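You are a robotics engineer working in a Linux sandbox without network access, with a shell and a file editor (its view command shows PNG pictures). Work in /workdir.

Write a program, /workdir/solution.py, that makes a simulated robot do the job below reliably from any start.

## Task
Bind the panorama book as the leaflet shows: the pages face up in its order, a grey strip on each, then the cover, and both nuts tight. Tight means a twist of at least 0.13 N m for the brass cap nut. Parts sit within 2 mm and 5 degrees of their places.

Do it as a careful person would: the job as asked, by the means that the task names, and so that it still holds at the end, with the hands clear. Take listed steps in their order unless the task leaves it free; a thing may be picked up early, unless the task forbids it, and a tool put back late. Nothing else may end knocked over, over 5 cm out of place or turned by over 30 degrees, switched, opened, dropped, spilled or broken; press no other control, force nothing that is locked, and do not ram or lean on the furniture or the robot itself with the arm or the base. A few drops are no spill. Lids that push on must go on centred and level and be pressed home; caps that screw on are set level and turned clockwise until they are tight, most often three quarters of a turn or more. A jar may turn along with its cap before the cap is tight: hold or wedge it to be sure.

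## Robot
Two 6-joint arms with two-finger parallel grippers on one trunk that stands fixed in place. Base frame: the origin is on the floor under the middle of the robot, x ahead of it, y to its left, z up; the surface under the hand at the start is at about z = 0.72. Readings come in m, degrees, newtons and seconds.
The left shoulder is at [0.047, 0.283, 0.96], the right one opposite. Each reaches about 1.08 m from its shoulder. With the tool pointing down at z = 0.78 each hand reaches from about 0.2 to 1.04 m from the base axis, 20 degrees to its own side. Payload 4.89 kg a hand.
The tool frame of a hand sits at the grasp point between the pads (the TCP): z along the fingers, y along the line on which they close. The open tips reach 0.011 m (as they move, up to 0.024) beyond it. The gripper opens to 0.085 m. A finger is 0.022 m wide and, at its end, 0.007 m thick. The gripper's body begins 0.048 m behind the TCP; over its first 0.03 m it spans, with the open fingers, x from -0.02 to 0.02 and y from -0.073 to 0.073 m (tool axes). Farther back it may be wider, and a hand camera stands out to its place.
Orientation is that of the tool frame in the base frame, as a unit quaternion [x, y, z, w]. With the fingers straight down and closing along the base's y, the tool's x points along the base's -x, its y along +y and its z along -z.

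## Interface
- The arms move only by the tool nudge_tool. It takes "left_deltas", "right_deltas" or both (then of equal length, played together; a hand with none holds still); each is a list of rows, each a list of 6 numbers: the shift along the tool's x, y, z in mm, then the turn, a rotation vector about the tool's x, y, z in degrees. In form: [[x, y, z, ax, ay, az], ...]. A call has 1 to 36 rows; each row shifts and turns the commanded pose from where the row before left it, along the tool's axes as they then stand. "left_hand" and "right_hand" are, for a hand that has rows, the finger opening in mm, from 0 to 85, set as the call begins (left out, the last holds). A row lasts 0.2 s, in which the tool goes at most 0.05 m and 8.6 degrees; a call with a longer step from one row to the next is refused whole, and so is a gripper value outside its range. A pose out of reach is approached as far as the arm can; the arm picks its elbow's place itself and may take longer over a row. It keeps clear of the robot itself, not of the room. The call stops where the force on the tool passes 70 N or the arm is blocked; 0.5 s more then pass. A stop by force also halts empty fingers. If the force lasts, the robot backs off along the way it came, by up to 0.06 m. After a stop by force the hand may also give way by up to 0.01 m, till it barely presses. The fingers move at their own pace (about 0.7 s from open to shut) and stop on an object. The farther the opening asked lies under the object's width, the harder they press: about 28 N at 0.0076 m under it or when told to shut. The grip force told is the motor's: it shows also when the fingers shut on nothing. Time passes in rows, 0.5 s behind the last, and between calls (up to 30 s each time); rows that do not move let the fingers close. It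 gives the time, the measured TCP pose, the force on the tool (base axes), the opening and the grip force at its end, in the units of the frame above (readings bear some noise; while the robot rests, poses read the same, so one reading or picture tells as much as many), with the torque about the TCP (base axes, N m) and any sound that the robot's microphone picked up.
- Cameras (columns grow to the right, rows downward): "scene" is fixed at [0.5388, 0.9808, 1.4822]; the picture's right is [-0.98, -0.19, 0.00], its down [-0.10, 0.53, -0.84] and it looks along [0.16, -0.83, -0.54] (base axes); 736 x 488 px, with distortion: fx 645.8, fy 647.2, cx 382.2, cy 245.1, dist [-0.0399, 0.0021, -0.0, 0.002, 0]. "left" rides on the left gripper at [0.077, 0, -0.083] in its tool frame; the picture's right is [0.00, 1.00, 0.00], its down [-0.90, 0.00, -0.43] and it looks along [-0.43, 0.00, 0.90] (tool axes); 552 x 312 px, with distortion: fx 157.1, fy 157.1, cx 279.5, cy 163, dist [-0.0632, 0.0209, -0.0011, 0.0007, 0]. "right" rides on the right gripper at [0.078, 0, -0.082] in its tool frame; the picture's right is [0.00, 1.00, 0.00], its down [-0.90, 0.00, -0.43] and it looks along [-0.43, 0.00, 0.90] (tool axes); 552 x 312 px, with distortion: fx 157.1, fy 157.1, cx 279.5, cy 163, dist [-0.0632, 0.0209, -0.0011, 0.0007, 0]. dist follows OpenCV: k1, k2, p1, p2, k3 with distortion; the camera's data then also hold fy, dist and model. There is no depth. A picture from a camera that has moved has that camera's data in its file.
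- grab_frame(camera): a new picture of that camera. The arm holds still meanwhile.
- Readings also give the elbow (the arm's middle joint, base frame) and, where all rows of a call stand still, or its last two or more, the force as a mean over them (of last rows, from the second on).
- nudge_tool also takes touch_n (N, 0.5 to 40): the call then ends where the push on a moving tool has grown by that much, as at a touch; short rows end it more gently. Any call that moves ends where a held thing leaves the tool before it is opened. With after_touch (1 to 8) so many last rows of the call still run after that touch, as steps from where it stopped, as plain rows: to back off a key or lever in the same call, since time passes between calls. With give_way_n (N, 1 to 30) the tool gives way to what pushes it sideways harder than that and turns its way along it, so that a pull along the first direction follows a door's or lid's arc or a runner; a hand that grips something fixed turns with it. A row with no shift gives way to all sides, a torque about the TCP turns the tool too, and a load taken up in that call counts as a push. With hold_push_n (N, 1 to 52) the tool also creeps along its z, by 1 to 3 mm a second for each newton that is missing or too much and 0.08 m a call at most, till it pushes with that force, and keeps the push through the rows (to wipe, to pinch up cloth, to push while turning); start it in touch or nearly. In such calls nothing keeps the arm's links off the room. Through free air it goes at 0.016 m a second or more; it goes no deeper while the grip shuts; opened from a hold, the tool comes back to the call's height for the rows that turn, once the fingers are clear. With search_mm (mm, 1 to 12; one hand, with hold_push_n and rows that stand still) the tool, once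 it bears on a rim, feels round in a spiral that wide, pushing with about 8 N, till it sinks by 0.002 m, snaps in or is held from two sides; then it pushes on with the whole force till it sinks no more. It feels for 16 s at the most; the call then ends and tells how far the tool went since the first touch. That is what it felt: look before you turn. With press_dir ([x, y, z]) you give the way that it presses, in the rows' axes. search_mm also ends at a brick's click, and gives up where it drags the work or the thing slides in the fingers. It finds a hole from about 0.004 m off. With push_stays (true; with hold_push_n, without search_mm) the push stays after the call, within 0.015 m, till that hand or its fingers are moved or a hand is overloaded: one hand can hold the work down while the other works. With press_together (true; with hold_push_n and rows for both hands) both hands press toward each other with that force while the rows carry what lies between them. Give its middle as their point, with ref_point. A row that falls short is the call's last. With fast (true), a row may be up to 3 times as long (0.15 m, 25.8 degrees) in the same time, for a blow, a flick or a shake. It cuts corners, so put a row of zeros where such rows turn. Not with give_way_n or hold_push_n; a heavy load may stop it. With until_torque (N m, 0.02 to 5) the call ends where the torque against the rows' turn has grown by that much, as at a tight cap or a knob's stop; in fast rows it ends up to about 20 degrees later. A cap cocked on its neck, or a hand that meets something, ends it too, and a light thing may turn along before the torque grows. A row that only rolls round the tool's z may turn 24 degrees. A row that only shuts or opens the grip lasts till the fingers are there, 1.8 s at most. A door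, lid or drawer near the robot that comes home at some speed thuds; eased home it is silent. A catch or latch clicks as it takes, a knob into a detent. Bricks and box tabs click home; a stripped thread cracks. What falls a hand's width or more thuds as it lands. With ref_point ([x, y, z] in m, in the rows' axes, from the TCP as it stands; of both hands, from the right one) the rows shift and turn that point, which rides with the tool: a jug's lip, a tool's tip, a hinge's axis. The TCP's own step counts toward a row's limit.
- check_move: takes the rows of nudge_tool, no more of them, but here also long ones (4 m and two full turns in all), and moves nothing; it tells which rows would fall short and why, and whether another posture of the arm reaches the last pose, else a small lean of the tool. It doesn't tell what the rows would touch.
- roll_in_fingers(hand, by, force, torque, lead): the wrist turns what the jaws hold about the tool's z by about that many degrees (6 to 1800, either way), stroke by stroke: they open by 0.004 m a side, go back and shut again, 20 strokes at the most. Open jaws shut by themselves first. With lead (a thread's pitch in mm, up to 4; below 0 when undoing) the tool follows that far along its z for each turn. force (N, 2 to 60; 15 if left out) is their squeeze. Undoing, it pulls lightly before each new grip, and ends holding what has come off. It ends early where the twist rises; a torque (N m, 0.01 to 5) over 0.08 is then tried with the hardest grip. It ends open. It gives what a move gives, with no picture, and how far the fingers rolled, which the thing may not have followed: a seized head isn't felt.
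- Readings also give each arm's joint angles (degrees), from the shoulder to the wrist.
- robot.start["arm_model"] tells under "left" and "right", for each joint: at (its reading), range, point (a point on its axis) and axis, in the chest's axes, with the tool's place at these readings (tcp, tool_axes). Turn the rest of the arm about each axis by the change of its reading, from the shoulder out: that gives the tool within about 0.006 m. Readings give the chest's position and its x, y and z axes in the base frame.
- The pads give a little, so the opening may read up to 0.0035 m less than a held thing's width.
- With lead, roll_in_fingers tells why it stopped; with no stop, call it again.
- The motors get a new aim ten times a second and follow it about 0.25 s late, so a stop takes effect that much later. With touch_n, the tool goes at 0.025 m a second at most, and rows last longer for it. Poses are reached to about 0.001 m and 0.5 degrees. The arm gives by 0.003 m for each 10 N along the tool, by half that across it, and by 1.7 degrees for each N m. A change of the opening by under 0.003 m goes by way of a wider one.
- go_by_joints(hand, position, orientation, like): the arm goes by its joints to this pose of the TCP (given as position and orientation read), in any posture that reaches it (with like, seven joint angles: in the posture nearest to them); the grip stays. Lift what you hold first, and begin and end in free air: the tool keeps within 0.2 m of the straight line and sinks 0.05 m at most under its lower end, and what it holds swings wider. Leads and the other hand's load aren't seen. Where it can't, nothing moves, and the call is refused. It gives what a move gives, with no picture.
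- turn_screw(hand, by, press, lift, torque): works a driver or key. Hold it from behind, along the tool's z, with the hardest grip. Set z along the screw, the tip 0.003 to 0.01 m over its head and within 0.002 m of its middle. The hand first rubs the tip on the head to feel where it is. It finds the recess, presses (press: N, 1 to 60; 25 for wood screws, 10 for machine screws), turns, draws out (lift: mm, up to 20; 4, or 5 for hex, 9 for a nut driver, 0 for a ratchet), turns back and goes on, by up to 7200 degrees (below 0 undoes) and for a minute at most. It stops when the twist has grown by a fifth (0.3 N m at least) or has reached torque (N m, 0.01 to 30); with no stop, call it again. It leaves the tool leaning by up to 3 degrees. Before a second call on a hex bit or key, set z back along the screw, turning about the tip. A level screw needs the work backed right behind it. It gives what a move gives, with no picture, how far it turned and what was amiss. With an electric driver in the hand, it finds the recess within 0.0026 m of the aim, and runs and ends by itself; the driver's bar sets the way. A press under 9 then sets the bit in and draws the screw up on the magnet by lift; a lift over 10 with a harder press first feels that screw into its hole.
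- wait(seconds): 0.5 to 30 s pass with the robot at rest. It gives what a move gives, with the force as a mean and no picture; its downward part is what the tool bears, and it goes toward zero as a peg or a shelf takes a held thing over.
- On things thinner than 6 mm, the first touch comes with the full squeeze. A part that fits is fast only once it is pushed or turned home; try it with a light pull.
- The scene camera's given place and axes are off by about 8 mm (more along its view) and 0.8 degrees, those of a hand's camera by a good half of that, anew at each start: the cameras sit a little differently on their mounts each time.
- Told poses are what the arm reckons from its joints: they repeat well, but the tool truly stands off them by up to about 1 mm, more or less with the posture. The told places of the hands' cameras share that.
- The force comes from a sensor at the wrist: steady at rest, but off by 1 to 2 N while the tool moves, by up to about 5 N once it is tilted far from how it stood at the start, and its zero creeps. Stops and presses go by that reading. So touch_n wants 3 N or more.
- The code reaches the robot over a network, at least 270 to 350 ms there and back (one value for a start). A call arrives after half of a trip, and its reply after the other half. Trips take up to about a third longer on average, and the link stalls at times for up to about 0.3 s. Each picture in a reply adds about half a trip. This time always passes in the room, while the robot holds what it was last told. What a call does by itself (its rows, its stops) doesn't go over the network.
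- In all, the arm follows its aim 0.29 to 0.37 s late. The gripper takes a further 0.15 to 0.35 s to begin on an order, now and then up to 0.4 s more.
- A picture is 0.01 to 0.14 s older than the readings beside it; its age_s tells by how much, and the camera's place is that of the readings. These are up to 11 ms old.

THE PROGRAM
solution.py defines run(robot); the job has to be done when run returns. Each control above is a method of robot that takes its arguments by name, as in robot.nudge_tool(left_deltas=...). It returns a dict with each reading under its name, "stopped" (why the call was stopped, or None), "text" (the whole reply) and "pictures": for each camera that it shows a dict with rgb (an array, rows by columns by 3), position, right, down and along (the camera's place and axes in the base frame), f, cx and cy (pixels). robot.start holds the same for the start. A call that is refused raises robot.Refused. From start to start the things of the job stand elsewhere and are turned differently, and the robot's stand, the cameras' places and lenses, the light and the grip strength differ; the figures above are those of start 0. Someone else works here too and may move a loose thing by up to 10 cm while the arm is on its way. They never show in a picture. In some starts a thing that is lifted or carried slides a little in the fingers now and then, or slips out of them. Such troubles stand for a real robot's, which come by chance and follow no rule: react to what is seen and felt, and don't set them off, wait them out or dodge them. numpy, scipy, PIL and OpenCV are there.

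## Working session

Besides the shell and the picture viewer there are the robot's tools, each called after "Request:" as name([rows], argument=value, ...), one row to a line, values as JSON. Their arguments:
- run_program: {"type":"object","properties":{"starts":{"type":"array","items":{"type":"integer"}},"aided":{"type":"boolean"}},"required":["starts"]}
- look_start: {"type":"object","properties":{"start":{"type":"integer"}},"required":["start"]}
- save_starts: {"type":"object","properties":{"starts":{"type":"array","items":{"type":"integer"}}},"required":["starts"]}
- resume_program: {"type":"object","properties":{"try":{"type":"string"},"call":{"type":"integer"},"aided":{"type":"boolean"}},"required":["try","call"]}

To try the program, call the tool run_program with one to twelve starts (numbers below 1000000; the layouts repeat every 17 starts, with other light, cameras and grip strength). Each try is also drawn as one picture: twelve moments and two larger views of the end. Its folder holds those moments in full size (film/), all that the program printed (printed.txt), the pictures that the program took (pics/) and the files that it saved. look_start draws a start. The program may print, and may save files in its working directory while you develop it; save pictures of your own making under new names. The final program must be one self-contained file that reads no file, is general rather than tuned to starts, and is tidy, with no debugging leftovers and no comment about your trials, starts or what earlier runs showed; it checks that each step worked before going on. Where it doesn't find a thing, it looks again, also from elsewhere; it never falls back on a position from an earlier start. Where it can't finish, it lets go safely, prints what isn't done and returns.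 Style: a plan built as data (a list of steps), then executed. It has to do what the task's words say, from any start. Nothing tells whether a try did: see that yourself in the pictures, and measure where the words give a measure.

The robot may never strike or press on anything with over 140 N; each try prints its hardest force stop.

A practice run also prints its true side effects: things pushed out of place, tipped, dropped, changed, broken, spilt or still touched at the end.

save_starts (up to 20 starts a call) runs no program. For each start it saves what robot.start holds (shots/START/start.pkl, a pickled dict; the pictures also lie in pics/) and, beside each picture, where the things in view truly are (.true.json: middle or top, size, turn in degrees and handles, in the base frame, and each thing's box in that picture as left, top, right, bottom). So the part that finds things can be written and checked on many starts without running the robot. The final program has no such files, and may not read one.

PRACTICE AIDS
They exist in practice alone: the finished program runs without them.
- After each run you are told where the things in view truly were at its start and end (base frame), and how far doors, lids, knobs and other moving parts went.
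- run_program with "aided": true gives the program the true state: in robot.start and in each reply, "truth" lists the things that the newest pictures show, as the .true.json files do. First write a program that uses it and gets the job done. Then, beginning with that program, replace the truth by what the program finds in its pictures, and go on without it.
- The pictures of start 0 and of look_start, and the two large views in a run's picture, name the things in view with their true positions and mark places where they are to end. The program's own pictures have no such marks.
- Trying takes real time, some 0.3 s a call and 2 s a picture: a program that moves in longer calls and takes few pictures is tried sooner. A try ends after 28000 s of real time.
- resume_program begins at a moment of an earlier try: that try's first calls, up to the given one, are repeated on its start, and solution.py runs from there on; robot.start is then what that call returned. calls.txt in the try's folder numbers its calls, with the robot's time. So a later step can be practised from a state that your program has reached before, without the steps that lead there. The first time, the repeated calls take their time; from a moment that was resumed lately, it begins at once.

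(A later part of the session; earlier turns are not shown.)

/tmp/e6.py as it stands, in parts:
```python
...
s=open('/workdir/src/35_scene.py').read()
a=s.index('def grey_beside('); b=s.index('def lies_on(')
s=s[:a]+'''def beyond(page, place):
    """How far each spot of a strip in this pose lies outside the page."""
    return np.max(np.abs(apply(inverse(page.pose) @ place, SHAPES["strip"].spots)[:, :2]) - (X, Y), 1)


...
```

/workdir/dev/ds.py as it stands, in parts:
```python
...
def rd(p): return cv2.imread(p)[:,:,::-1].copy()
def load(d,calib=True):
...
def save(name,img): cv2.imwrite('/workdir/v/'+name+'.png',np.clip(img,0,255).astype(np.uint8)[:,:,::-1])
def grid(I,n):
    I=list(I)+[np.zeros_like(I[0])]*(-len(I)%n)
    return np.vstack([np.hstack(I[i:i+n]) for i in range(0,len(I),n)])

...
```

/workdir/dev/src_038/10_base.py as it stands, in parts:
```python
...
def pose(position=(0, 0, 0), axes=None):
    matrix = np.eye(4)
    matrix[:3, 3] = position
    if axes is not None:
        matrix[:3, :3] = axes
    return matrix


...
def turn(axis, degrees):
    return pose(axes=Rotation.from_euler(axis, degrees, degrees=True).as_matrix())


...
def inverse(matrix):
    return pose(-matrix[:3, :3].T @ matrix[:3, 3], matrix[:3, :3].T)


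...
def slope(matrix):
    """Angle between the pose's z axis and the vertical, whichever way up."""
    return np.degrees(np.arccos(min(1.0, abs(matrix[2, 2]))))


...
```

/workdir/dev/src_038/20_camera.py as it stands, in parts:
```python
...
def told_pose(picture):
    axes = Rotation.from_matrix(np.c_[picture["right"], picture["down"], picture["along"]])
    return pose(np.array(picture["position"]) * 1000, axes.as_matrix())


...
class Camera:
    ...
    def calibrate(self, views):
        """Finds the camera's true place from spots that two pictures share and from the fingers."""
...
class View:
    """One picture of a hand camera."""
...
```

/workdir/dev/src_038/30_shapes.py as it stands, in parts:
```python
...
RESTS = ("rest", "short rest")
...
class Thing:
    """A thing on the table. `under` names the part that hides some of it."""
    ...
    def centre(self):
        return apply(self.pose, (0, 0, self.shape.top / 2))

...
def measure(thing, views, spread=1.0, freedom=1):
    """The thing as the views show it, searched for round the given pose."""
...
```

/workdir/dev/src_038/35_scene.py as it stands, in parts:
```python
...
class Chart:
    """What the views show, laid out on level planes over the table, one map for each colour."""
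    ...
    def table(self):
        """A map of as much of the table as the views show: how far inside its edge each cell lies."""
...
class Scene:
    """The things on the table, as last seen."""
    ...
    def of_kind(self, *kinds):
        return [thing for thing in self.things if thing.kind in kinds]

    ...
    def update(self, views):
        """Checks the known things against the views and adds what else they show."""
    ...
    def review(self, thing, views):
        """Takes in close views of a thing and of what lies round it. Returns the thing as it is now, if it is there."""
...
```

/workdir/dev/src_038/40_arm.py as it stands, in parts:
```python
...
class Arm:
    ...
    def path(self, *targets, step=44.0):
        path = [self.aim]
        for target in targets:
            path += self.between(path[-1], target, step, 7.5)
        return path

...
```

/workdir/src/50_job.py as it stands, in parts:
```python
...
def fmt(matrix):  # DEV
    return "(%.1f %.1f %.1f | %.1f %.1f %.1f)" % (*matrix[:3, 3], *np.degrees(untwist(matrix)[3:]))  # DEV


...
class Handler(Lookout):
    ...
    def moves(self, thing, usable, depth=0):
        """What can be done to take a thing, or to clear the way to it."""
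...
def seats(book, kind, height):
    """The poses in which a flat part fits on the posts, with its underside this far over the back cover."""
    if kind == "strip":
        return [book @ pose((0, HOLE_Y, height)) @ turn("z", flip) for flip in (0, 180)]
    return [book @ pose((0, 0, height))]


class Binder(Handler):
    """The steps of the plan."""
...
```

```bash
cd /workdir/dev; cat ds.py | head -60; python3 - <<'E'
import cv2,glob,numpy as np,os,json
d='/workdir/runs/038_start108/pics/'
fs=sorted(glob.glob(d+'*.png'),key=lambda f:int(os.path.basename(f).split('_')[0]))
for f in fs:
    j=json.load(open(f[:-4]+'.json')); n=int(os.path.basename(f).split('_')[0])
    if n<640: print(os.path.basename(f)[:-4].replace('ight','').replace('eft',''),[round(1000*x) for x in j['position']],end='; ')
E
```

```text
import pickle,glob,os,time,sys,numpy as np
for _f in sorted(glob.glob('/workdir/src/*.py')): exec(compile(open(_f).read(),_f,'exec'))
np.set_printoptions(precision=2,suppress=True,linewidth=190)
def rundir(s): return sorted(glob.glob('/workdir/runs/00[678]_start%d'%(s+17)))[0]
def meas(r,h): return pose(np.array(r[h+'_position'])*1000,Rotation.from_quat(r[h+'_orientation']).as_matrix())
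def rd(p): return cv2.imread(p)[:,:,::-1].copy()
def load(d,calib=True):
    if isinstance(d,int): d=rundir(d)
    L=pickle.load(open(d+'/rec.pkl','rb')); s=L[0][2]; cams={}; V={'left':[],'right':[]}; last=s; T={}
    for h in V: s['pictures'][h]['rgb']=rd(d+'/pics/000_%s.png'%h); cams[h]=Camera(s['pictures'][h],meas(s,h))
    fs=sorted(f for f in glob.glob(d+'/pics/*.png') if not os.path.basename(f).startswith('000_')); i=0
    for n,(name,k,r,tag) in enumerate(L):
        for t in r.get('truth') or []: T[(t['name'],tuple(t['centre']))]=t
        if name=='grab_frame':
            h=k['camera']; p=r['pictures'][h]; p['rgb']=rd(fs[i]); assert h in fs[i]; i+=1
            v=View(p,cams[h],last[h+'_gripper_width']*1000,meas(last,h)[:3,3]); v.tag=tag; v.call=n; v.side=h; v.last=last; V[h].append(v)
        elif 'left_position' in r: last=r
    c='/workdir/dev/cache/cal_'+os.path.basename(d)+'.pkl'
    if calib:
        if os.path.exists(c):
            for h,(a,b) in pickle.load(open(c,'rb')).items(): cams[h].fix,cams[h].told=a,b
            for h in V:
                for v in V[h]: v.clear=cams[h].clear_of_gripper(v.opening)
                if V[h]: cams[h].tone=table_tone([v for v in V[h] if v.tag=='survey'])
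        else:
            for h in V:
                if V[h]: cams[h].calibrate([v for v in V[h] if v.tag=='survey'])
            pickle.dump({h:(cams[h].fix,cams[h].told) for h in V},open(c,'wb'))
    return V,cams,list(T.values()),s
def save(name,img): cv2.imwrite('/workdir/v/'+name+'.png',np.clip(img,0,255).astype(np.uint8)[:,:,::-1])
def grid(I,n):
    I=list(I)+[np.zeros_like(I[0])]*(-len(I)%n)
    return np.vstack([np.hstack(I[i:i+n]) for i in range(0,len(I),n)])

PAL=np.array([(120,70,40),(230,190,130),(255,255,255),(110,130,150),(255,110,140),(255,0,0),(255,255,0),(0,200,0),(0,80,255),(160,0,255)],float)
def paint(v): return np.einsum('khw,kc->hwc',v.layers.reshape(-1,312,552)[:len(PAL)]/255,PAL)*(0.4+0.6*v.clear[...,None])

def overlay(v,things,k=2):
    im=cv2.resize(v.rgb,None,fx=k,fy=k,interpolation=cv2.INTER_CUBIC).clip(0,255).astype(np.uint8).copy()
    for t in things:
        P=t.shape.outline(t.pose,v)[0]; Q=apply(t.pose,P); px=v.project(Q); ok=apply(inverse(v.pose),Q)[:,2]>30
        for p in px[ok]: cv2.circle(im,tuple(((p+0.5)*k*16-8).astype(int)),12,(0,255,255) if t.kind!='strip' else (0,255,0),-1,cv2.LINE_AA,4)
    return im
def truth_of(T):
    o=[]
    for t in T:
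        n=t['name']; k=n.split()[0] if 'album page' in n else 'strip' if 'spacer' in n else 'cover' if 'front' in n else 'book' if 'back' in n else 'nut' if 'nut' in n else ('short rest' if 'strip' in n else 'rest') if 'rest' in n else 'leaflet' if 'leaflet' in n else None
        if k: o.append((k,np.array(t['centre'])*1000,t))
    return o
000_scene [646, 933, 1654]; 000_l [516, 232, 1106]; 000_r [650, -331, 1077]; 004_r [600, -429, 975]; 006_r [740, -430, 974]; 009_r [840, -429, 975]; 011_r [829, -170, 976]; 014_r [730, -170, 975]; 016_r [600, -170, 975]; 019_r [720, -289, 975]; 022_r [759, -160, 975]; 026_l [600, 281, 975]; 028_l [740, 280, 975]; 031_l [840, 280, 975]; 033_l [810, 50, 976]; 036_l [720, 50, 975]; 038_l [600, 51, 975]; 041_l [720, 40, 975]; 044_l [761, 220, 975]; 047_l [803, 26, 886]; 049_l [853, 38, 886]; 052_l [854, -114, 886]; 054_l [804, -126, 886]; 058_r [804, 27, 890]; 061_r [875, 26, 889]; 064_r [875, -128, 889]; 066_r [805, -127, 889]; 069_r [579, -369, 960]; 071_r [718, -369, 960]; 073_r [820, -369, 960]; 076_r [810, -109, 960]; 078_r [710, -110, 960]; 080_r [580, -110, 960]; 083_r [700, -230, 960]; 085_r [740, -100, 960]; 089_l [581, 340, 959]; 091_l [720, 340, 959]; 094_l [820, 340, 960]; 096_l [790, 110, 960]; 098_l [699, 110, 960]; 100_l [580, 110, 960]; 103_l [700, 101, 960]; 106_l [740, 281, 960]; 109_l [814, 304, 892]; 111_l [924, 304, 893]; 113_l [903, 354, 858]; 120_l [895, 354, 857]; 123_l [818, 26, 890]; 125_l [818, 26, 885]; 127_l [816, 25, 884]; 129_l [817, 25, 884]; 131_l [817, 25, 877]; 137_l [773, -68, 897]; 140_l [883, -66, 906]; 143_l [864, 5, 902]; 145_l [863, -104, 902]; 149_r [679, -202, 897]; 151_r [678, -92, 898]; 154_r [628, -147, 868]; 160_r [627, -147, 867]; 163_r [858, -126, 894]; 165_r [860, -126, 888]; 167_r [860,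 -127, 888]; 169_r [859, -127, 880]; 175_r [914, -24, 904]; 177_r [804, -25, 904]; 179_r [788, -257, 900]; 181_r [677, -256, 900]; 183_r [733, -205, 863]; 190_r [734, -204, 864]; 192_r [840, 26, 892]; 194_r [836, 27, 882]; 196_r [839, 28, 883]; 198_r [839, 28, 875]; 204_r [784, -25, 910]; 206_r [895, -25, 910]; 209_r [864, -105, 909]; 212_r [864, 4, 910]; 215_l [607, 170, 896]; 217_l [678, 86, 896]; 220_l [593, 108, 863]; 226_l [596, 105, 860]; 228_l [860, 33, 879]; 230_l [859, 33, 878]; 232_l [860, 32, 877]; 235_l [859, 33, 878]; 237_l [860, 33, 876]; 239_l [859, 33, 869]; 244_l [891, -61, 916]; 246_l [782, -61, 900]; 249_l [667, 216, 893]; 251_l [670, 326, 893]; 253_l [631, 305, 860]; 259_l [627, 298, 857]; 261_l [686, 256, 858]; 267_l [650, 168, 898]; 269_l [758, 178, 899]; 271_l [709, 122, 861]; 278_l [709, 121, 861]; 280_l [841, 26, 887]; 282_l [841, 26, 881]; 284_l [841, 26, 873]; 289_l [882, -68, 918]; 292_l [773, -68, 910]; 295_l [862, 6, 914]; 297_l [863, -104, 914]; 299_l [818, 68, 884]; 301_l [844, 174, 882]; 304_l [808, 105, 866]; 310_l [804, 109, 863]; 312_l [861, -117, 902]; 314_l [861, -117, 896]; 316_l [861, -118, 896]; 318_l [861, -118, 889]; 324_l [890, -61, 922]; 326_l [781, -61, 905]; 329_r [751, -306, 900]; 331_r [862, -308, 900]; 333_r [808, -226, 851]; 339_r [808, -229, 851]; 342_r [839, 43, 892]; 344_r [839, 43, 884]; 346_r [839, 42, 879]; 349_r [839, 43, 890]; 351_r [838, 42, 884]; 353_r [839, 42, 884]; 355_r [839, 42, 876]; 360_r [893, -25, 920]; 362_r [784, -25, 920]; 366_r [865, -105, 920]; 368_r [864, 5, 921]; 370_r [669, -407, 898]; 372_r [666, -516, 900]; 374_r [725, -84, 881]; 376_r [836, -85, 882]; 378_r [610, -479, 990]; 380_r [750, -478, 990]; 383_r [851, -479, 990]; 385_r [840, -219, 990]; 387_r [740, -220, 990]; 389_r [610, -221, 990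]; 391_r [730, -340, 990]; 393_r [770, -210, 990]; 396_l [613, 231, 989]; 398_l [751, 231, 990]; 400_l [852, 230, 991]; 402_l [821, 1, 990]; 404_l [731, 1, 990]; 407_l [610, 0, 990]; 409_l [731, -9, 990]; 411_l [770, 172, 990]; 414_r [566, -126, 886]; 416_r [676, -124, 887]; 418_r [617, -176, 857]; 420_r [618, -176, 843]; 422_r [616, -176, 843]; 428_r [550, -111, 883]; 430_r [660, -109, 883]; 432_r [609, -164, 853]; 433_r [609, -164, 853]; 435_r [609, -165, 846]; 444_r [663, -112, 882]; 446_r [553, -114, 883]; 448_r [609, -150, 853]; 449_r [609, -150, 853]; 451_r [610, -149, 846]; 454_r [610, -150, 846]; 463_r [663, -112, 882]; 465_r [553, -115, 882]; 467_r [610, -189, 853]; 468_r [610, -189, 853]; 470_r [610, -190, 846]; 479_r [663, -112, 882]; 482_r [553, -113, 882]; 484_r [609, -134, 852]; 485_r [609, -134, 852]; 487_r [610, -134, 847]; 496_r [600, -429, 974]; 498_r [740, -429, 974]; 500_r [840, -430, 975]; 502_r [830, -169, 974]; 504_r [730, -170, 975]; 506_r [600, -170, 974]; 508_r [720, -291, 974]; 511_r [760, -160, 975]; 514_l [600, 280, 974]; 516_l [740, 280, 975]; 518_l [840, 280, 975]; 520_l [810, 50, 975]; 522_l [720, 50, 974]; 524_l [599, 50, 974]; 526_l [720, 40, 974]; 528_l [761, 220, 974]; 531_r [553, -114, 884]; 533_r [664, -112, 884]; 536_r [611, -217, 843]; 537_r [611, -217, 843]; 539_r [611, -217, 836]; 546_r [611, -214, 842]; 548_r [857, -173, 886]; 550_r [858, -176, 880]; 552_r [859, -176, 880]; 554_r [859, -176, 880]; 556_r [858, -176, 871]; 561_r [913, -24, 922]; 563_r [804, -24, 921]; 567_l [684, 82, 897]; 569_l [676, -28, 898]; 571_l [762, 24, 849]; 577_l [759, 23, 850]; 579_l [839, 39, 889]; 581_l [839, 39, 881]; 583_l [840, 39, 881]; 585_l [840, 38, 873]; 590_l [883, -67, 929]; 592_l [773, -67, 921]; 595_l [863, 5, 925]; 598_l [863, -106, 925];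 601_r [581, -370, 959]; 603_r [720, -369, 960]; 605_r [820, -370, 960]; 607_r [810, -109, 960]; 609_r [710, -110, 960]; 611_r [580, -110, 960]; 613_r [700, -230, 960]; 615_r [740, -99, 960]; 618_l [580, 340, 961]; 620_l [720, 340, 960]; 622_l [819, 340, 961]; 624_l [790, 110, 960]; 626_l [700, 110, 960]; 628_l [580, 110, 960]; 631_l [700, 100, 960]; 633_l [740, 280, 960]; 636_r [726, -80, 889]; 638_r [836, -80, 890]; 
```

```bash
cd /workdir; sed -n '278,385p' src/35_scene.py
```

```text
    def update(self, views):
        """Checks the known things against the views and adds what else they show."""
        whole, views = views, self.masked(views)
        chart, things = Chart(views), []
        for kinds, count, enough in SEARCH:
            sure, doubtful, unseen = [], [], []
            for thing in (thing for thing in self.things if thing.kind in kinds):
                shown, score = rate(thing, views)
                if shown < 0.6:
                    unseen.append(thing)
                elif score > (0.7 * thing.score if thing.kind in RESTS else 0.68):
                    sure.append(thing)
                elif score > 0.6 * enough:
                    doubtful.append(measure(thing, views, 0.5))
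            for thing in sure + unseen:
                chart.close(thing)
            known = sure + unseen + [thing for thing in things if thing.kind == "yellow" and "nut" in kinds]
            sure += self.search(chart, kinds, count - len(sure), enough, known, [thing.kind for thing in sure + self.stack])
            for thing in [thing for thing in doubtful if thing.score > 0.8 * enough] + unseen:
                if all(other.kind != thing.kind for other in sure) if kinds[0] in PAGE_ORDER else self.possible(thing, sure):
                    sure.append(thing)
                    chart.close(thing)
            things += sure
        self.things = things
        for strip in self.of_kind("strip"):
            if rate(strip, views)[0] > 0.6 and not self.holder(strip):
                strip.under = next((page.kind for page in self.of_kind(*PAGE_ORDER, "cover") if hides(page, strip, views)), None)
        self.search_wedged(whole)

    def review(self, thing, views):
        """Takes in close views of a thing and of what lies round it. Returns the thing as it is now, if it is there."""
        if overlap(thing, self.fixed["book"]):
            self.things.remove(thing)
            self.search_book(thing, self.masked(views, thing))
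        self.update(views)
        found = min(self.of_kind(thing.kind), key=lambda other: apart(other, thing), default=None)
        if not found or apart(found, thing) > 50:
            return None
        self.things.remove(found)
        shown = self.masked(views, found)
        if found.kind == "nut":
            seen = measure_nut(found, shown, Relief(self.everything))
        else:
            seen = found if self.holder(found) else self.rested(measure_anew(found, shown), shown)
        if seen.score < 0.2:
            return None
        self.things.append(replace(seen, closeups=views, under=found.under))
        return self.things[-1]

    def rested(self, thing, views):
        """The part, measured again with a known height if it lies flat on a rest."""
        heights = apply(thing.pose, thing.shape.sole)[:, 2]
        level = min(TABLE + BOARD, TABLE + RAIL, key=lambda level: abs(level - heights.mean()))
        if (np.ptp(heights) < 6 and slope(thing.pose) < 12 and abs(level - heights.mean()) < 4.5
                and any(overlap(thing, rest) > 0.4 for rest in self.of_kind(*RESTS))
                and not any(overlap(thing, other) for other in self.of_kind(*RISE))):
            return replace(thing, pose=fit_edges(thing.shape, levelled(thing.pose, level), views, thing.shape.play * SLIDING))
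        return thing

    def search_book(self, guess, views):
        """Looks for a part that should lie on the book or half on it."""
        known = [thing for thing in self.things + self.stack[-1:] if thing.kind == guess.kind]
        seen = measure_anew(guess, views)
        if seen.score < 0.6:
            chart = Chart(views)
            for thing in known:
                chart.close(thing)
            guess = chart.best_guess(guess.kind, (BED + self.level, BED + (self.level + POST) / 2, BED + POST))
            if guess.score > 0.15:
                seen = max(seen, measure_anew(guess, views), key=lambda thing: thing.score)
        if seen.score > 0.35 and all(apart(seen, thing) > 6 for thing in known):
            self.things.append(seen)

    def search_wedged(self, views):
        """Looks for a strip that sticks in a bound page, having come along with it."""
        chart, found = Chart(self.masked(views, self.fixed["book"])), []
        for page in (page for page in self.stack if page.kind in PAGE_ORDER):
            chart.open = chart.patch(page, 70) - chart.patch(page, 3)
            for _ in range(3):
                guess = chart.best_guess("strip", (page.pose[2, 3] + 1 - TABLE,))
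                if guess.score < 0.12:
                    break
                chart.close(guess)
                strip = slid_along(measure(guess, chart.views, freedom=SLIDING), page, chart.views)
                grey = grey_beside(page, strip, chart.views) if strip.score > 0.3 and hides(page, strip, chart.views) else 0
                if grey > 0.6:
                    print("   wedged?", page.kind, "%.2f %.2f %.2f" % (grey, strip.score, overlap(strip, page)), strip.centre.round())  # DEV
                    found.append((strip.score + grey, replace(strip, under=page.kind)))
        if found:
            strip = max(found, key=lambda pair: pair[0])[1]
            self.things = [thing for thing in self.things if thing.kind != "strip" or overlap(thing, strip) < 0.3] + [strip]

    def search(self, chart, kinds, count, enough, known, settled):
        """Up to `count` more things of these kinds, the best matches first."""
        single = kinds[0] in PAGE_ORDER
        guesses = {kind: chart.best_guess(kind) for kind in kinds if not (single and kind in settled)}
        found = []
        for _ in range(count + 3):
            guess = max(guesses.values(), key=lambda thing: thing.score, default=None)
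            if guess is None or guess.score < 0.15 or len(found) >= count:
                break
            thing = measure_anew(guess, chart.views)
            if thing.score > enough and self.possible(thing, known + found):
                found.append(thing)
                chart.close(thing)
                if single:
                    del guesses[thing.kind]
            elif single:
```

```bash
cd /workdir/dev; python3 - <<'E'
from ds import *
d='/workdir/runs/038_start108/pics/'
def im(n,crop=(110,450,0,260),k=1.9):
    f=glob.glob(d+'%03d_*.png'%n)[0]; i=cv2.resize(rd(f)[crop[2]:crop[3],crop[0]:crop[1]],None,fx=k,fy=k,interpolation=cv2.INTER_CUBIC)
    i=(255*(i/255.)**0.75).astype(np.uint8); cv2.putText(i,str(n),(4,18),0,0.6,(0,255,255),2); return i
save('a',grid([im(n) for n in (47,137,374,376,636,638)],2))
E
```

```text
(no output)
```

View /workdir/v/a.png

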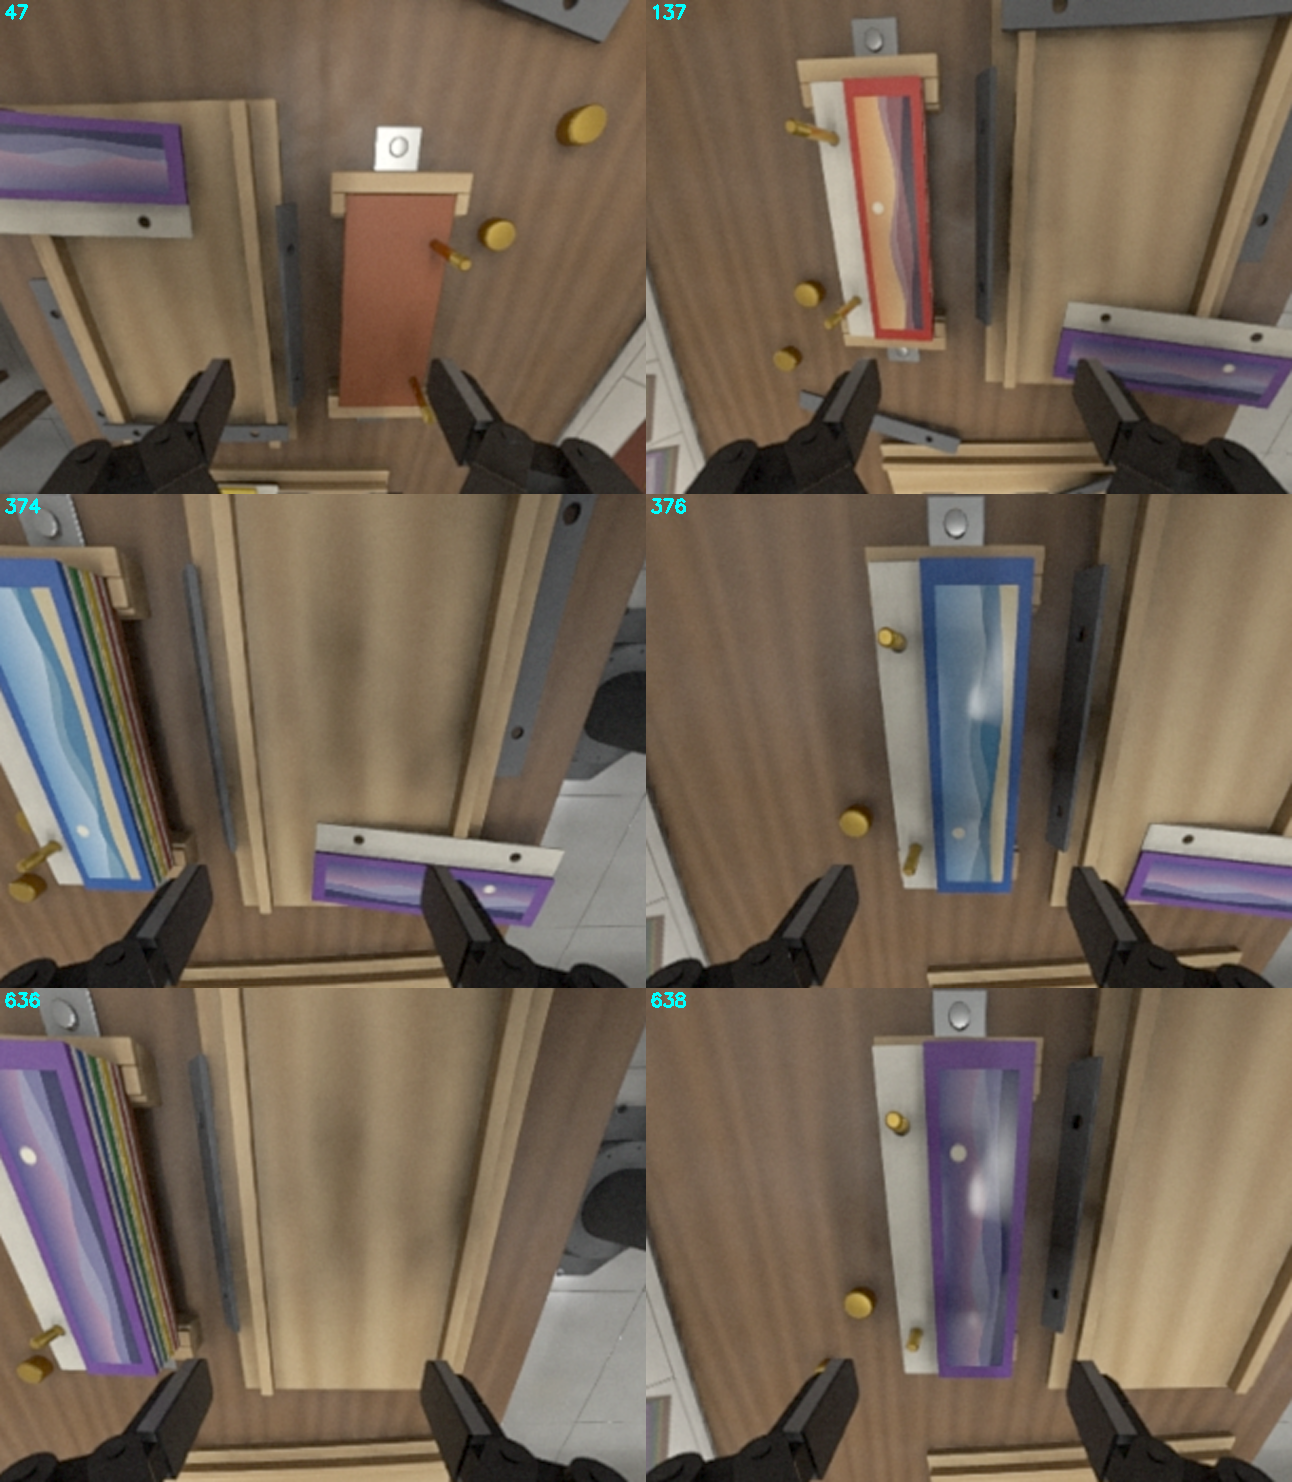

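```bash
cd /workdir/dev; python3 - <<'E'
from ds import *
import json
d='/workdir/runs/038_start108/pics/'
def im(n,crop=(110,450,0,300),k=1.9):
    f=glob.glob(d+'%03d_*.png'%n)[0]; i=cv2.resize(rd(f)[crop[2]:crop[3],crop[0]:crop[1]],None,fx=k,fy=k,interpolation=cv2.INTER_CUBIC)
    j=json.load(open(f[:-4]+'.json')); print(n,j['position'],j['right'],j['along'])
    i=(255*(i/255.)**0.75).astype(np.uint8); cv2.putText(i,str(n),(4,18),0,0.6,(0,255,255),2); return i
save('a',grid([im(n) for n in (640,644,649,651,653,655)],2))
for n in (642,694,696): im(n)
E
```

```text
640 [0.7554, -0.1852, 0.8537] [-0.9688, 0.0107, -0.2475] [0.2142, 0.5387, -0.8149]
644 [0.7556, -0.185, 0.8393] [-0.9689, 0.0108, -0.2472] [0.214, 0.5385, -0.815]
649 [0.8533, -0.1363, 0.8854] [-1.0, -0.0033, 0.0043] [-0.0053, 0.4272, -0.9041]
651 [0.7439, -0.1374, 0.8866] [-1.0, -0.0035, 0.0042] [-0.0053, 0.4274, -0.9041]
653 [0.7395, -0.0833, 0.8854] [-0.9999, 0.0162, 0.0049] [0.0025, 0.428, -0.9038]
655 [0.8488, -0.0846, 0.8855] [-0.9997, 0.0246, -0.0009] [0.0114, 0.4282, -0.9036]
642 [0.7553, -0.184, 0.8387] [-0.9689, 0.0108, -0.2471] [0.2138, 0.5387, -0.8149]
694 [0.7416, -0.0843, 0.8819] [-1.0, 0.0097, 0.0029] [0.0016, 0.433, -0.9014]
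696 [0.8516, -0.0853, 0.8822] [-1.0, 0.0097, 0.0027] [0.0017, 0.4331, -0.9013]
```

View /workdir/v/a.png

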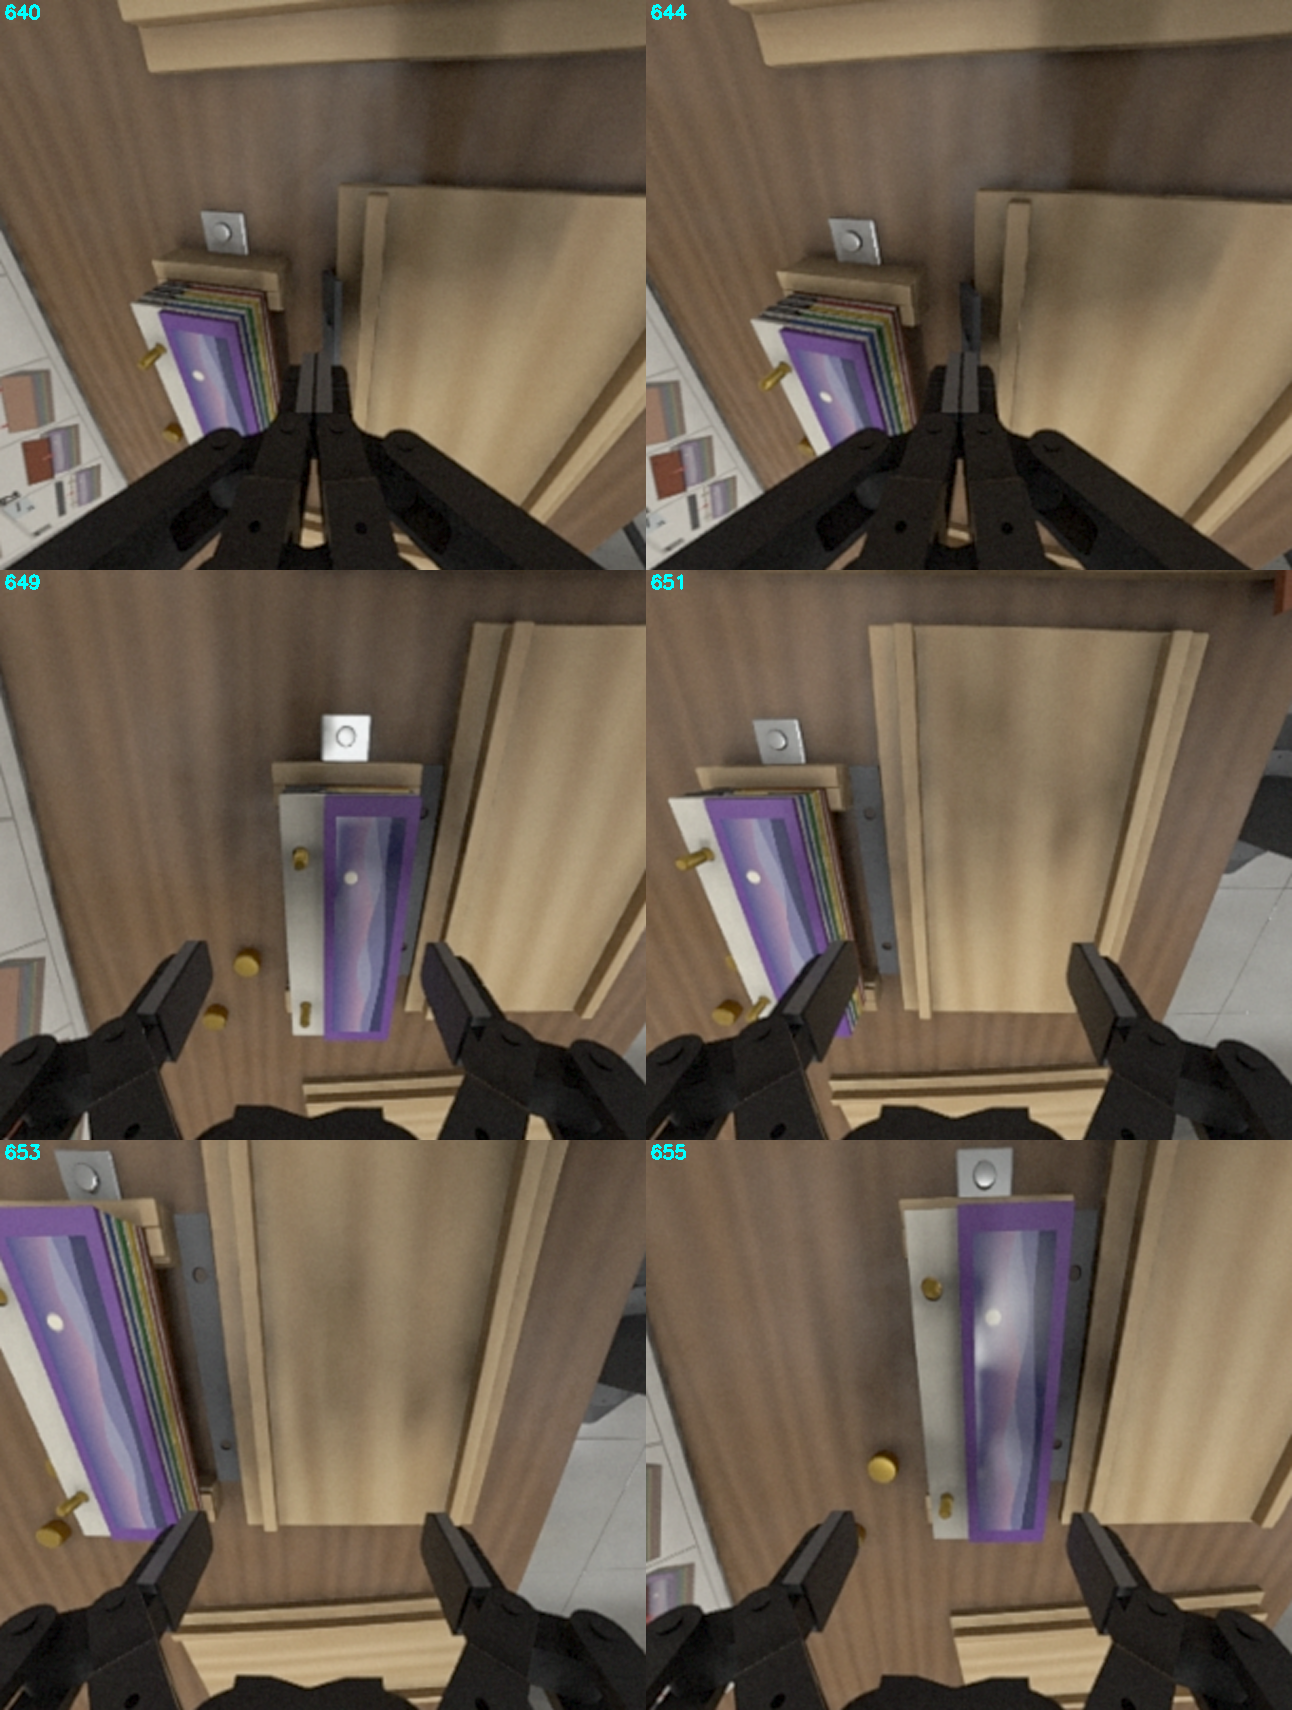

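```bash
cd /workdir/dev; cat > t45.py <<'E'
from ds import *
import json
d='/workdir/runs/038_start108/pics/'
def pic(n,side=None):
    f=glob.glob(d+'%03d_%s.png'%(n,side or '*'))[0]; j=json.load(open(f[:-4]+'.json')); j['rgb']=rd(f); return j,os.path.basename(f)[:-4].split('_')[1]
S=pickle.load(open('/workdir/shots/108/start.pkl','rb'))
class R: pass
r=R(); r.start=S; job=Binder(r); cams={a.side:a.camera for a in job.arms}
def view(n,op=85.0):
    p,h=pic(n); v=View(p,cams[h],op,(told_pose(p)@inverse(cams[h].told))[:3,3]); v.call=n; return v
if __name__=='__main__':
    sw={'right':[view(n) for n in (4,6,9,11,14,16,19,22)],'left':[view(n) for n in (26,28,31,33,36,38,41,44)]}
    for h in sw: cams[h].calibrate(sw[h])
    V=sw['right']+sw['left']; sc=Scene(V); job.scene=sc; sc.update(V)
    for h,ns in (('left',(47,49,52,54)),('right',(58,61,64,66))):
        b=measure(sc.fixed['book'],[view(n) for n in ns],0.5); sc.fixed['book']=b; job.books[h]=b.pose; print(fmt(b.pose))
    print([(t.kind,t.centre.round(),round(slope(t.pose)),round(t.score,2)) for t in sc.things])
    pickle.dump(dict(cams={h:(c.told,c.fix,c.tone) for h,c in cams.items()},things=[(t.kind,t.pose,t.score) for t in sc.things],fixed={k:(t.pose,t.score) for k,t in sc.fixed.items()},books=job.books),open('cache/s108.pkl','wb'))
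E
ls ../shots | tr '\n' ' '; cat ../src/40_arm.py
```

```text
0 1 10 11 12 13 14 15 16 2 3 4 5 6 7 8 9 # -------------------------------------------------------------------------------------- arms

WRIST_LIMIT = 168.0


class Arm:
    """One arm with its gripper and camera. `aim` follows the pose that the arm is told."""

    def __init__(self, robot, side):
        self.robot, self.side, self.reading = robot, side, robot.start
        model = robot.start["arm_model"][side]
        joints = (np.array(model["point"]) + robot.start["chest position"]) * 1000
        across = np.array(model["axis"][1])
        links = np.diff(joints[2:5], axis=0)
        self.base = joints[0]
        self.span = np.linalg.norm(links - np.outer(links @ across, across), axis=1).sum()
        self.offset = (joints[5] - joints[0]) @ across
        self.wrist_link = abs((joints[6] - joints[5]) @ model["axis"][5])
        self.hand_length = np.linalg.norm((np.array(model["tcp"]) - model["point"][6]) * 1000) + self.wrist_link
        self.aim = self.measured()
        self.camera = Camera(robot.start["pictures"][side], self.aim)
        self.load = None

    def measured(self):
        axes = Rotation.from_quat(self.reading[self.side + "_orientation"]).as_matrix()
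        return pose(np.array(self.reading[self.side + "_position"]) * 1000, axes)

    @property
    def opening(self):
        return self.reading[self.side + "_gripper_width"] * 1000

    @property
    def force(self):
        return np.array(self.reading[self.side + "_wrist_force"])

    @property
    def torque(self):
        return self.reading[self.side + "_ft_torque"][2]

    @property
    def grip_force(self):
        return self.reading[self.side + "_grip_force"]

    @property
    def holds(self):
        return bool(self.load) and -min(3, 0.7 * self.load.width) < self.opening - self.load.width < 4 and self.grip_force > 5

    def posture(self, tool):
        """Spare reach, turn of the last joint, bearing of the arm and the two wrist centres."""
        along = tool[:3, 2]
        outer = tool[:3, 3] - self.hand_length * along
        ray = (outer - self.base)[:2]
        bearing = np.arctan2(ray[1], ray[0]) - np.arcsin(self.offset / np.linalg.norm(ray))
        ahead = np.array([np.cos(bearing), np.sin(bearing), 0.0])
        across = np.array([-ahead[1], ahead[0], 0.0])
        link = unit(np.array([-along[2] * across[1], along[2] * across[0],
                              along[0] * across[1] - along[1] * across[0]]))
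        inner = outer - self.wrist_link * link
        spare = self.span - np.hypot((inner - self.base) @ ahead, inner[2] - self.base[2])
        roll = np.degrees(np.arctan2(-link @ tool[:3, 1], -link @ tool[:3, 0]))
        return spare, roll, np.degrees(bearing), inner, outer

    def reaches(self, tool, spare=3.0):
        room, roll = self.posture(tool)[:2]
        return room >= spare and abs(roll) <= WRIST_LIMIT

    def outward(self, point):
        return unit(np.r_[(point - self.base)[:2], 0.0])

    def drawn_in(self, tool, spare=3.0):
        """The pose, moved toward the shoulder as far as it takes to be within reach."""
        for _ in range(4):
            lack = spare - self.posture(tool)[0]
            if lack > 0:
                tool = shifted(tool, -lack * self.outward(tool[:3, 3]))
        return tool

    def between(self, start, end, step, angle):
        """Poses from start to end; the wrist turns the way that its joint allows."""
        ends = []
        for tool in (start, end):
            yaw, lean = yaw_and_lean(tool)
            _, roll, bearing = self.posture(tool)[:3]
            ends.append(np.r_[tool[:3, 3], roll + bearing + wrap(yaw - roll - bearing), lean])
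        change = ends[1] - ends[0]
        swing = np.hypot(change[3], np.degrees(np.linalg.norm(change[4:])))
        count = max(1, int(np.ceil(max(np.linalg.norm(change[:3]) / step, swing / angle))))
        states = (ends[0] + change * i / count for i in range(1, count))
        return [self.drawn_in(tool_pose(s[:3], s[3], s[4:]), 1.0) for s in states] + [end]

    def path(self, *targets, step=44.0):
        path = [self.aim]
        for target in targets:
            path += self.between(path[-1], target, step, 7.5)
        return path

    def follow(self, path, opening=None, lag=8.0, **options):
        """Goes along the poses. Returns why the arm stopped short, or None."""
        if opening is not None:
            options[self.side + "_hand"] = float(np.clip(opening, 0, 85))
        while len(path) > 1:
            part, path = path[:37], path[36:]
            steps = [untwist(inverse(a) @ b) for a, b in zip(part, part[1:])]
            options[self.side + "_deltas"] = [np.r_[s[:3], np.degrees(s[3:])].round(4).tolist() for s in steps]
            self.reading = self.robot.nudge_tool(**options)
            self.aim = part[-1]
            if self.reading["stopped"] or distance(self.measured(), self.aim) > lag:
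                self.aim = self.measured()
                return self.reading["stopped"] or "fell short"
        return None

    def move(self, *targets, opening=None, step=44.0):
        path = self.path(*targets, step=step)
        reason = self.follow(path + path[-1:], opening)
        if reason:
            raise Trouble(f"the {self.side} arm stopped: {reason}")
        if np.degrees(np.linalg.norm(untwist(inverse(self.aim) @ self.measured())[3:])) > 1.2:
            self.aim = pose(self.aim[:3, 3], self.measured()[:3, :3])

    def feel(self, target, slow=8.0, force=3.5):
        """Goes straight to the target, the last mm slowly. Tells whether it touched something."""
        way = (target - self.aim)[:3, 3]
        near = shifted(target, -unit(way) * min(slow, np.linalg.norm(way)))
        if self.follow(self.path(near, step=4.0) + self.between(near, target, 1.0, 2.0), touch_n=force) is None:
            return False
        self.aim = shifted(target, unit(way) * (unit(way) @ (self.measured() - target)[:3, 3]))
        return True

    def press(self, opening=None):
        """Keeps a light push along the fingers for a moment, or while they move."""
        self.follow([self.aim] * 4, opening, hold_push_n=4)
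        self.aim = self.measured()

    def bear_down(self, force, *targets, **options):
        """Pushes straight down, on the spot or on the way through the targets."""
        down = self.aim[:3, :3].T @ -UP
        self.follow([self.aim] * 2 + self.path(*targets, step=2.5), hold_push_n=force, press_dir=down.tolist(), **options)
        self.aim = self.measured()

    def roll(self, degrees, step, **options):
        """Turns the hand about its own axis. Returns why it stopped short, or None."""
        angles = np.linspace(0, degrees, int(abs(degrees) / step) + 2)
        return self.follow([self.aim @ turn("z", angle) for angle in angles], **options)

    def lift(self, height, step=10.0):
        self.move(self.drawn_in(shifted(self.aim, UP * height)), step=step)

    def grip(self, opening):
        self.move(opening=opening)

    def look(self):
        picture = self.robot.grab_frame(camera=self.side)["pictures"][self.side]
        view = View(picture, self.camera, self.opening, self.measured()[:3, 3])
        self.aim = self.aim @ twist(0.3 * untwist(inverse(self.aim) @ view.tool))
        return view
```

Request:
save_starts(starts=[108])

```text
shots/108: start.pkl, pics/000_scene.true.json, pics/000_right.true.json, pics/000_left.true.json
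```

```bash
cd /workdir/dev; time python3 t45.py; cat > t46.py <<'E'
from t45 import *
C=pickle.load(open('cache/s108.pkl','rb'))
for h,c in cams.items(): c.told,c.fix,c.tone=C['cams'][h]
def scene():
    V=[view(n) for n in (4,6,9,11,14,16,19,22,26,28,31,33,36,38,41,44)]
    sc=Scene.__new__(Scene); sc.overview=Chart(V); sc.table=sc.overview.table()
    sc.fixed={k:Thing(k,p,s) for k,(p,s) in C['fixed'].items()}; sc.things=[Thing(*t) for t in C['things'] if t[0] in RESTS+('cover','nut')]; sc.stack=[]
    job.scene=sc; job.books=C['books']
    for k in ('red','strip','yellow','strip','green','strip','blue','strip','purple'): sc.stack.append(Thing(k,seats(sc.fixed['book'].pose,k,sc.level)[0]))
    return sc
def sh(sc): print([(t.kind,t.centre.round(1),round(slope(t.pose)),round(t.score,2)) for t in sc.things if t.kind=='strip'])
if __name__=='__main__':
    sc=scene()
    sc.update([view(n) for n in (601,603,605,607,609,611,613,615,618,620,622,624,626,628,631,633)]); sh(sc)
    t=sc.of_kind('strip'); t=t[0] if t else Thing('strip',pose((781,-56,725))@turn('z',90))
    if t not in sc.things: sc.things.append(t)
    t=sc.review(t,[view(636),view(638)]); sh(sc); print(fmt(t.pose))
    for m in job.moves(t,job.way_in): print(m.cost,m.arm.side,m.grasp is not None,m.rubs,m.shift,fmt(m.tool))
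    t2=sc.review(t,[view(649),view(651)]); sh(sc)
    if t2:
        for m in job.moves(t2,job.way_in): print(m.cost,m.arm.side,m.grasp is not None,m.rubs,m.shift,fmt(m.tool))
        t2=sc.review(t2,[view(653),view(655)]); sh(sc)
    if t2:
        print(fmt(t2.pose))
        for m in job.moves(t2,job.way_in): print(m.cost,m.arm.side,m.grasp is not None,m.rubs,m.shift,fmt(m.tool))
E
time python3 t46.py
```

```text
(839.7 -50.5 740.5 | -0.0 -0.0 -90.0)
(839.0 -49.7 739.6 | -0.0 -0.0 -90.1)
[('cover', array([ 623., -263.,  738.]), 1, np.float64(1.22)), ('purple', array([659.,  29., 739.]), 7, np.float64(0.93)), ('blue', array([ 808., -332.,  738.]), 7, np.float64(0.93)), ('green', array([692., 272., 734.]), 19, np.float64(0.94)), ('yellow', array([ 732., -281.,  740.]), 2, np.float64(0.91)), ('strip', array([ 620., -100.,  722.]), 0, np.float64(0.75)), ('strip', array([ 704., -147.,  738.]), 4, np.float64(0.66)), ('strip', array([866., 111., 726.]), 7, np.float64(0.83)), ('strip', array([660., 143., 737.]), 10, np.float64(0.74)), ('nut', array([900.,  -1., 726.]), 0, np.float64(0.95)), ('nut', array([930.,  51., 726.]), 0, np.float64(0.94)), ('rest', array([737., 199., 728.]), 0, np.float64(0.79)), ('short rest', array([704., -52., 728.]), 0, np.float64(0.65)), ('rest', array([ 731., -282.,  728.]), 0, np.float64(0.44))]
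[('strip', array([782.3, -55.8, 724.3]), 52, np.float64(0.47))]
[('strip', array([781.3, -54.7, 726.1]), 52, np.float64(0.46))]
(779.9 -54.7 725.0 | 40.0 40.6 83.6)
13.662746323833682 right False False [  4.84 -81.86   0.  ] (786.0 25.7 750.9 | 177.4 0.6 -24.9)
41.523265906403836 right True False None (781.3 -64.6 753.1 | 127.6 -126.7 0.2)
25.143190828477092 left False True [  6.95 151.84   0.  ] (780.2 -54.7 754.3 | -127.7 126.9 0.0)
42.6346331486577 left True False None (781.3 -64.6 753.1 | 127.6 -126.7 0.2)
[('strip', array([795.6, -58.3, 722.6]), 8, np.float64(0.7))]
[('strip', array([796.4, -57.7, 721.8]), 0, np.float64(0.73))]
(796.4 -57.7 720.0 | 0.0 0.0 89.6)
real	0m20.502s
user	0m22.986s
sys	0m0.612s

real	0m19.748s
user	0m19.622s
sys	0m0.379s
```

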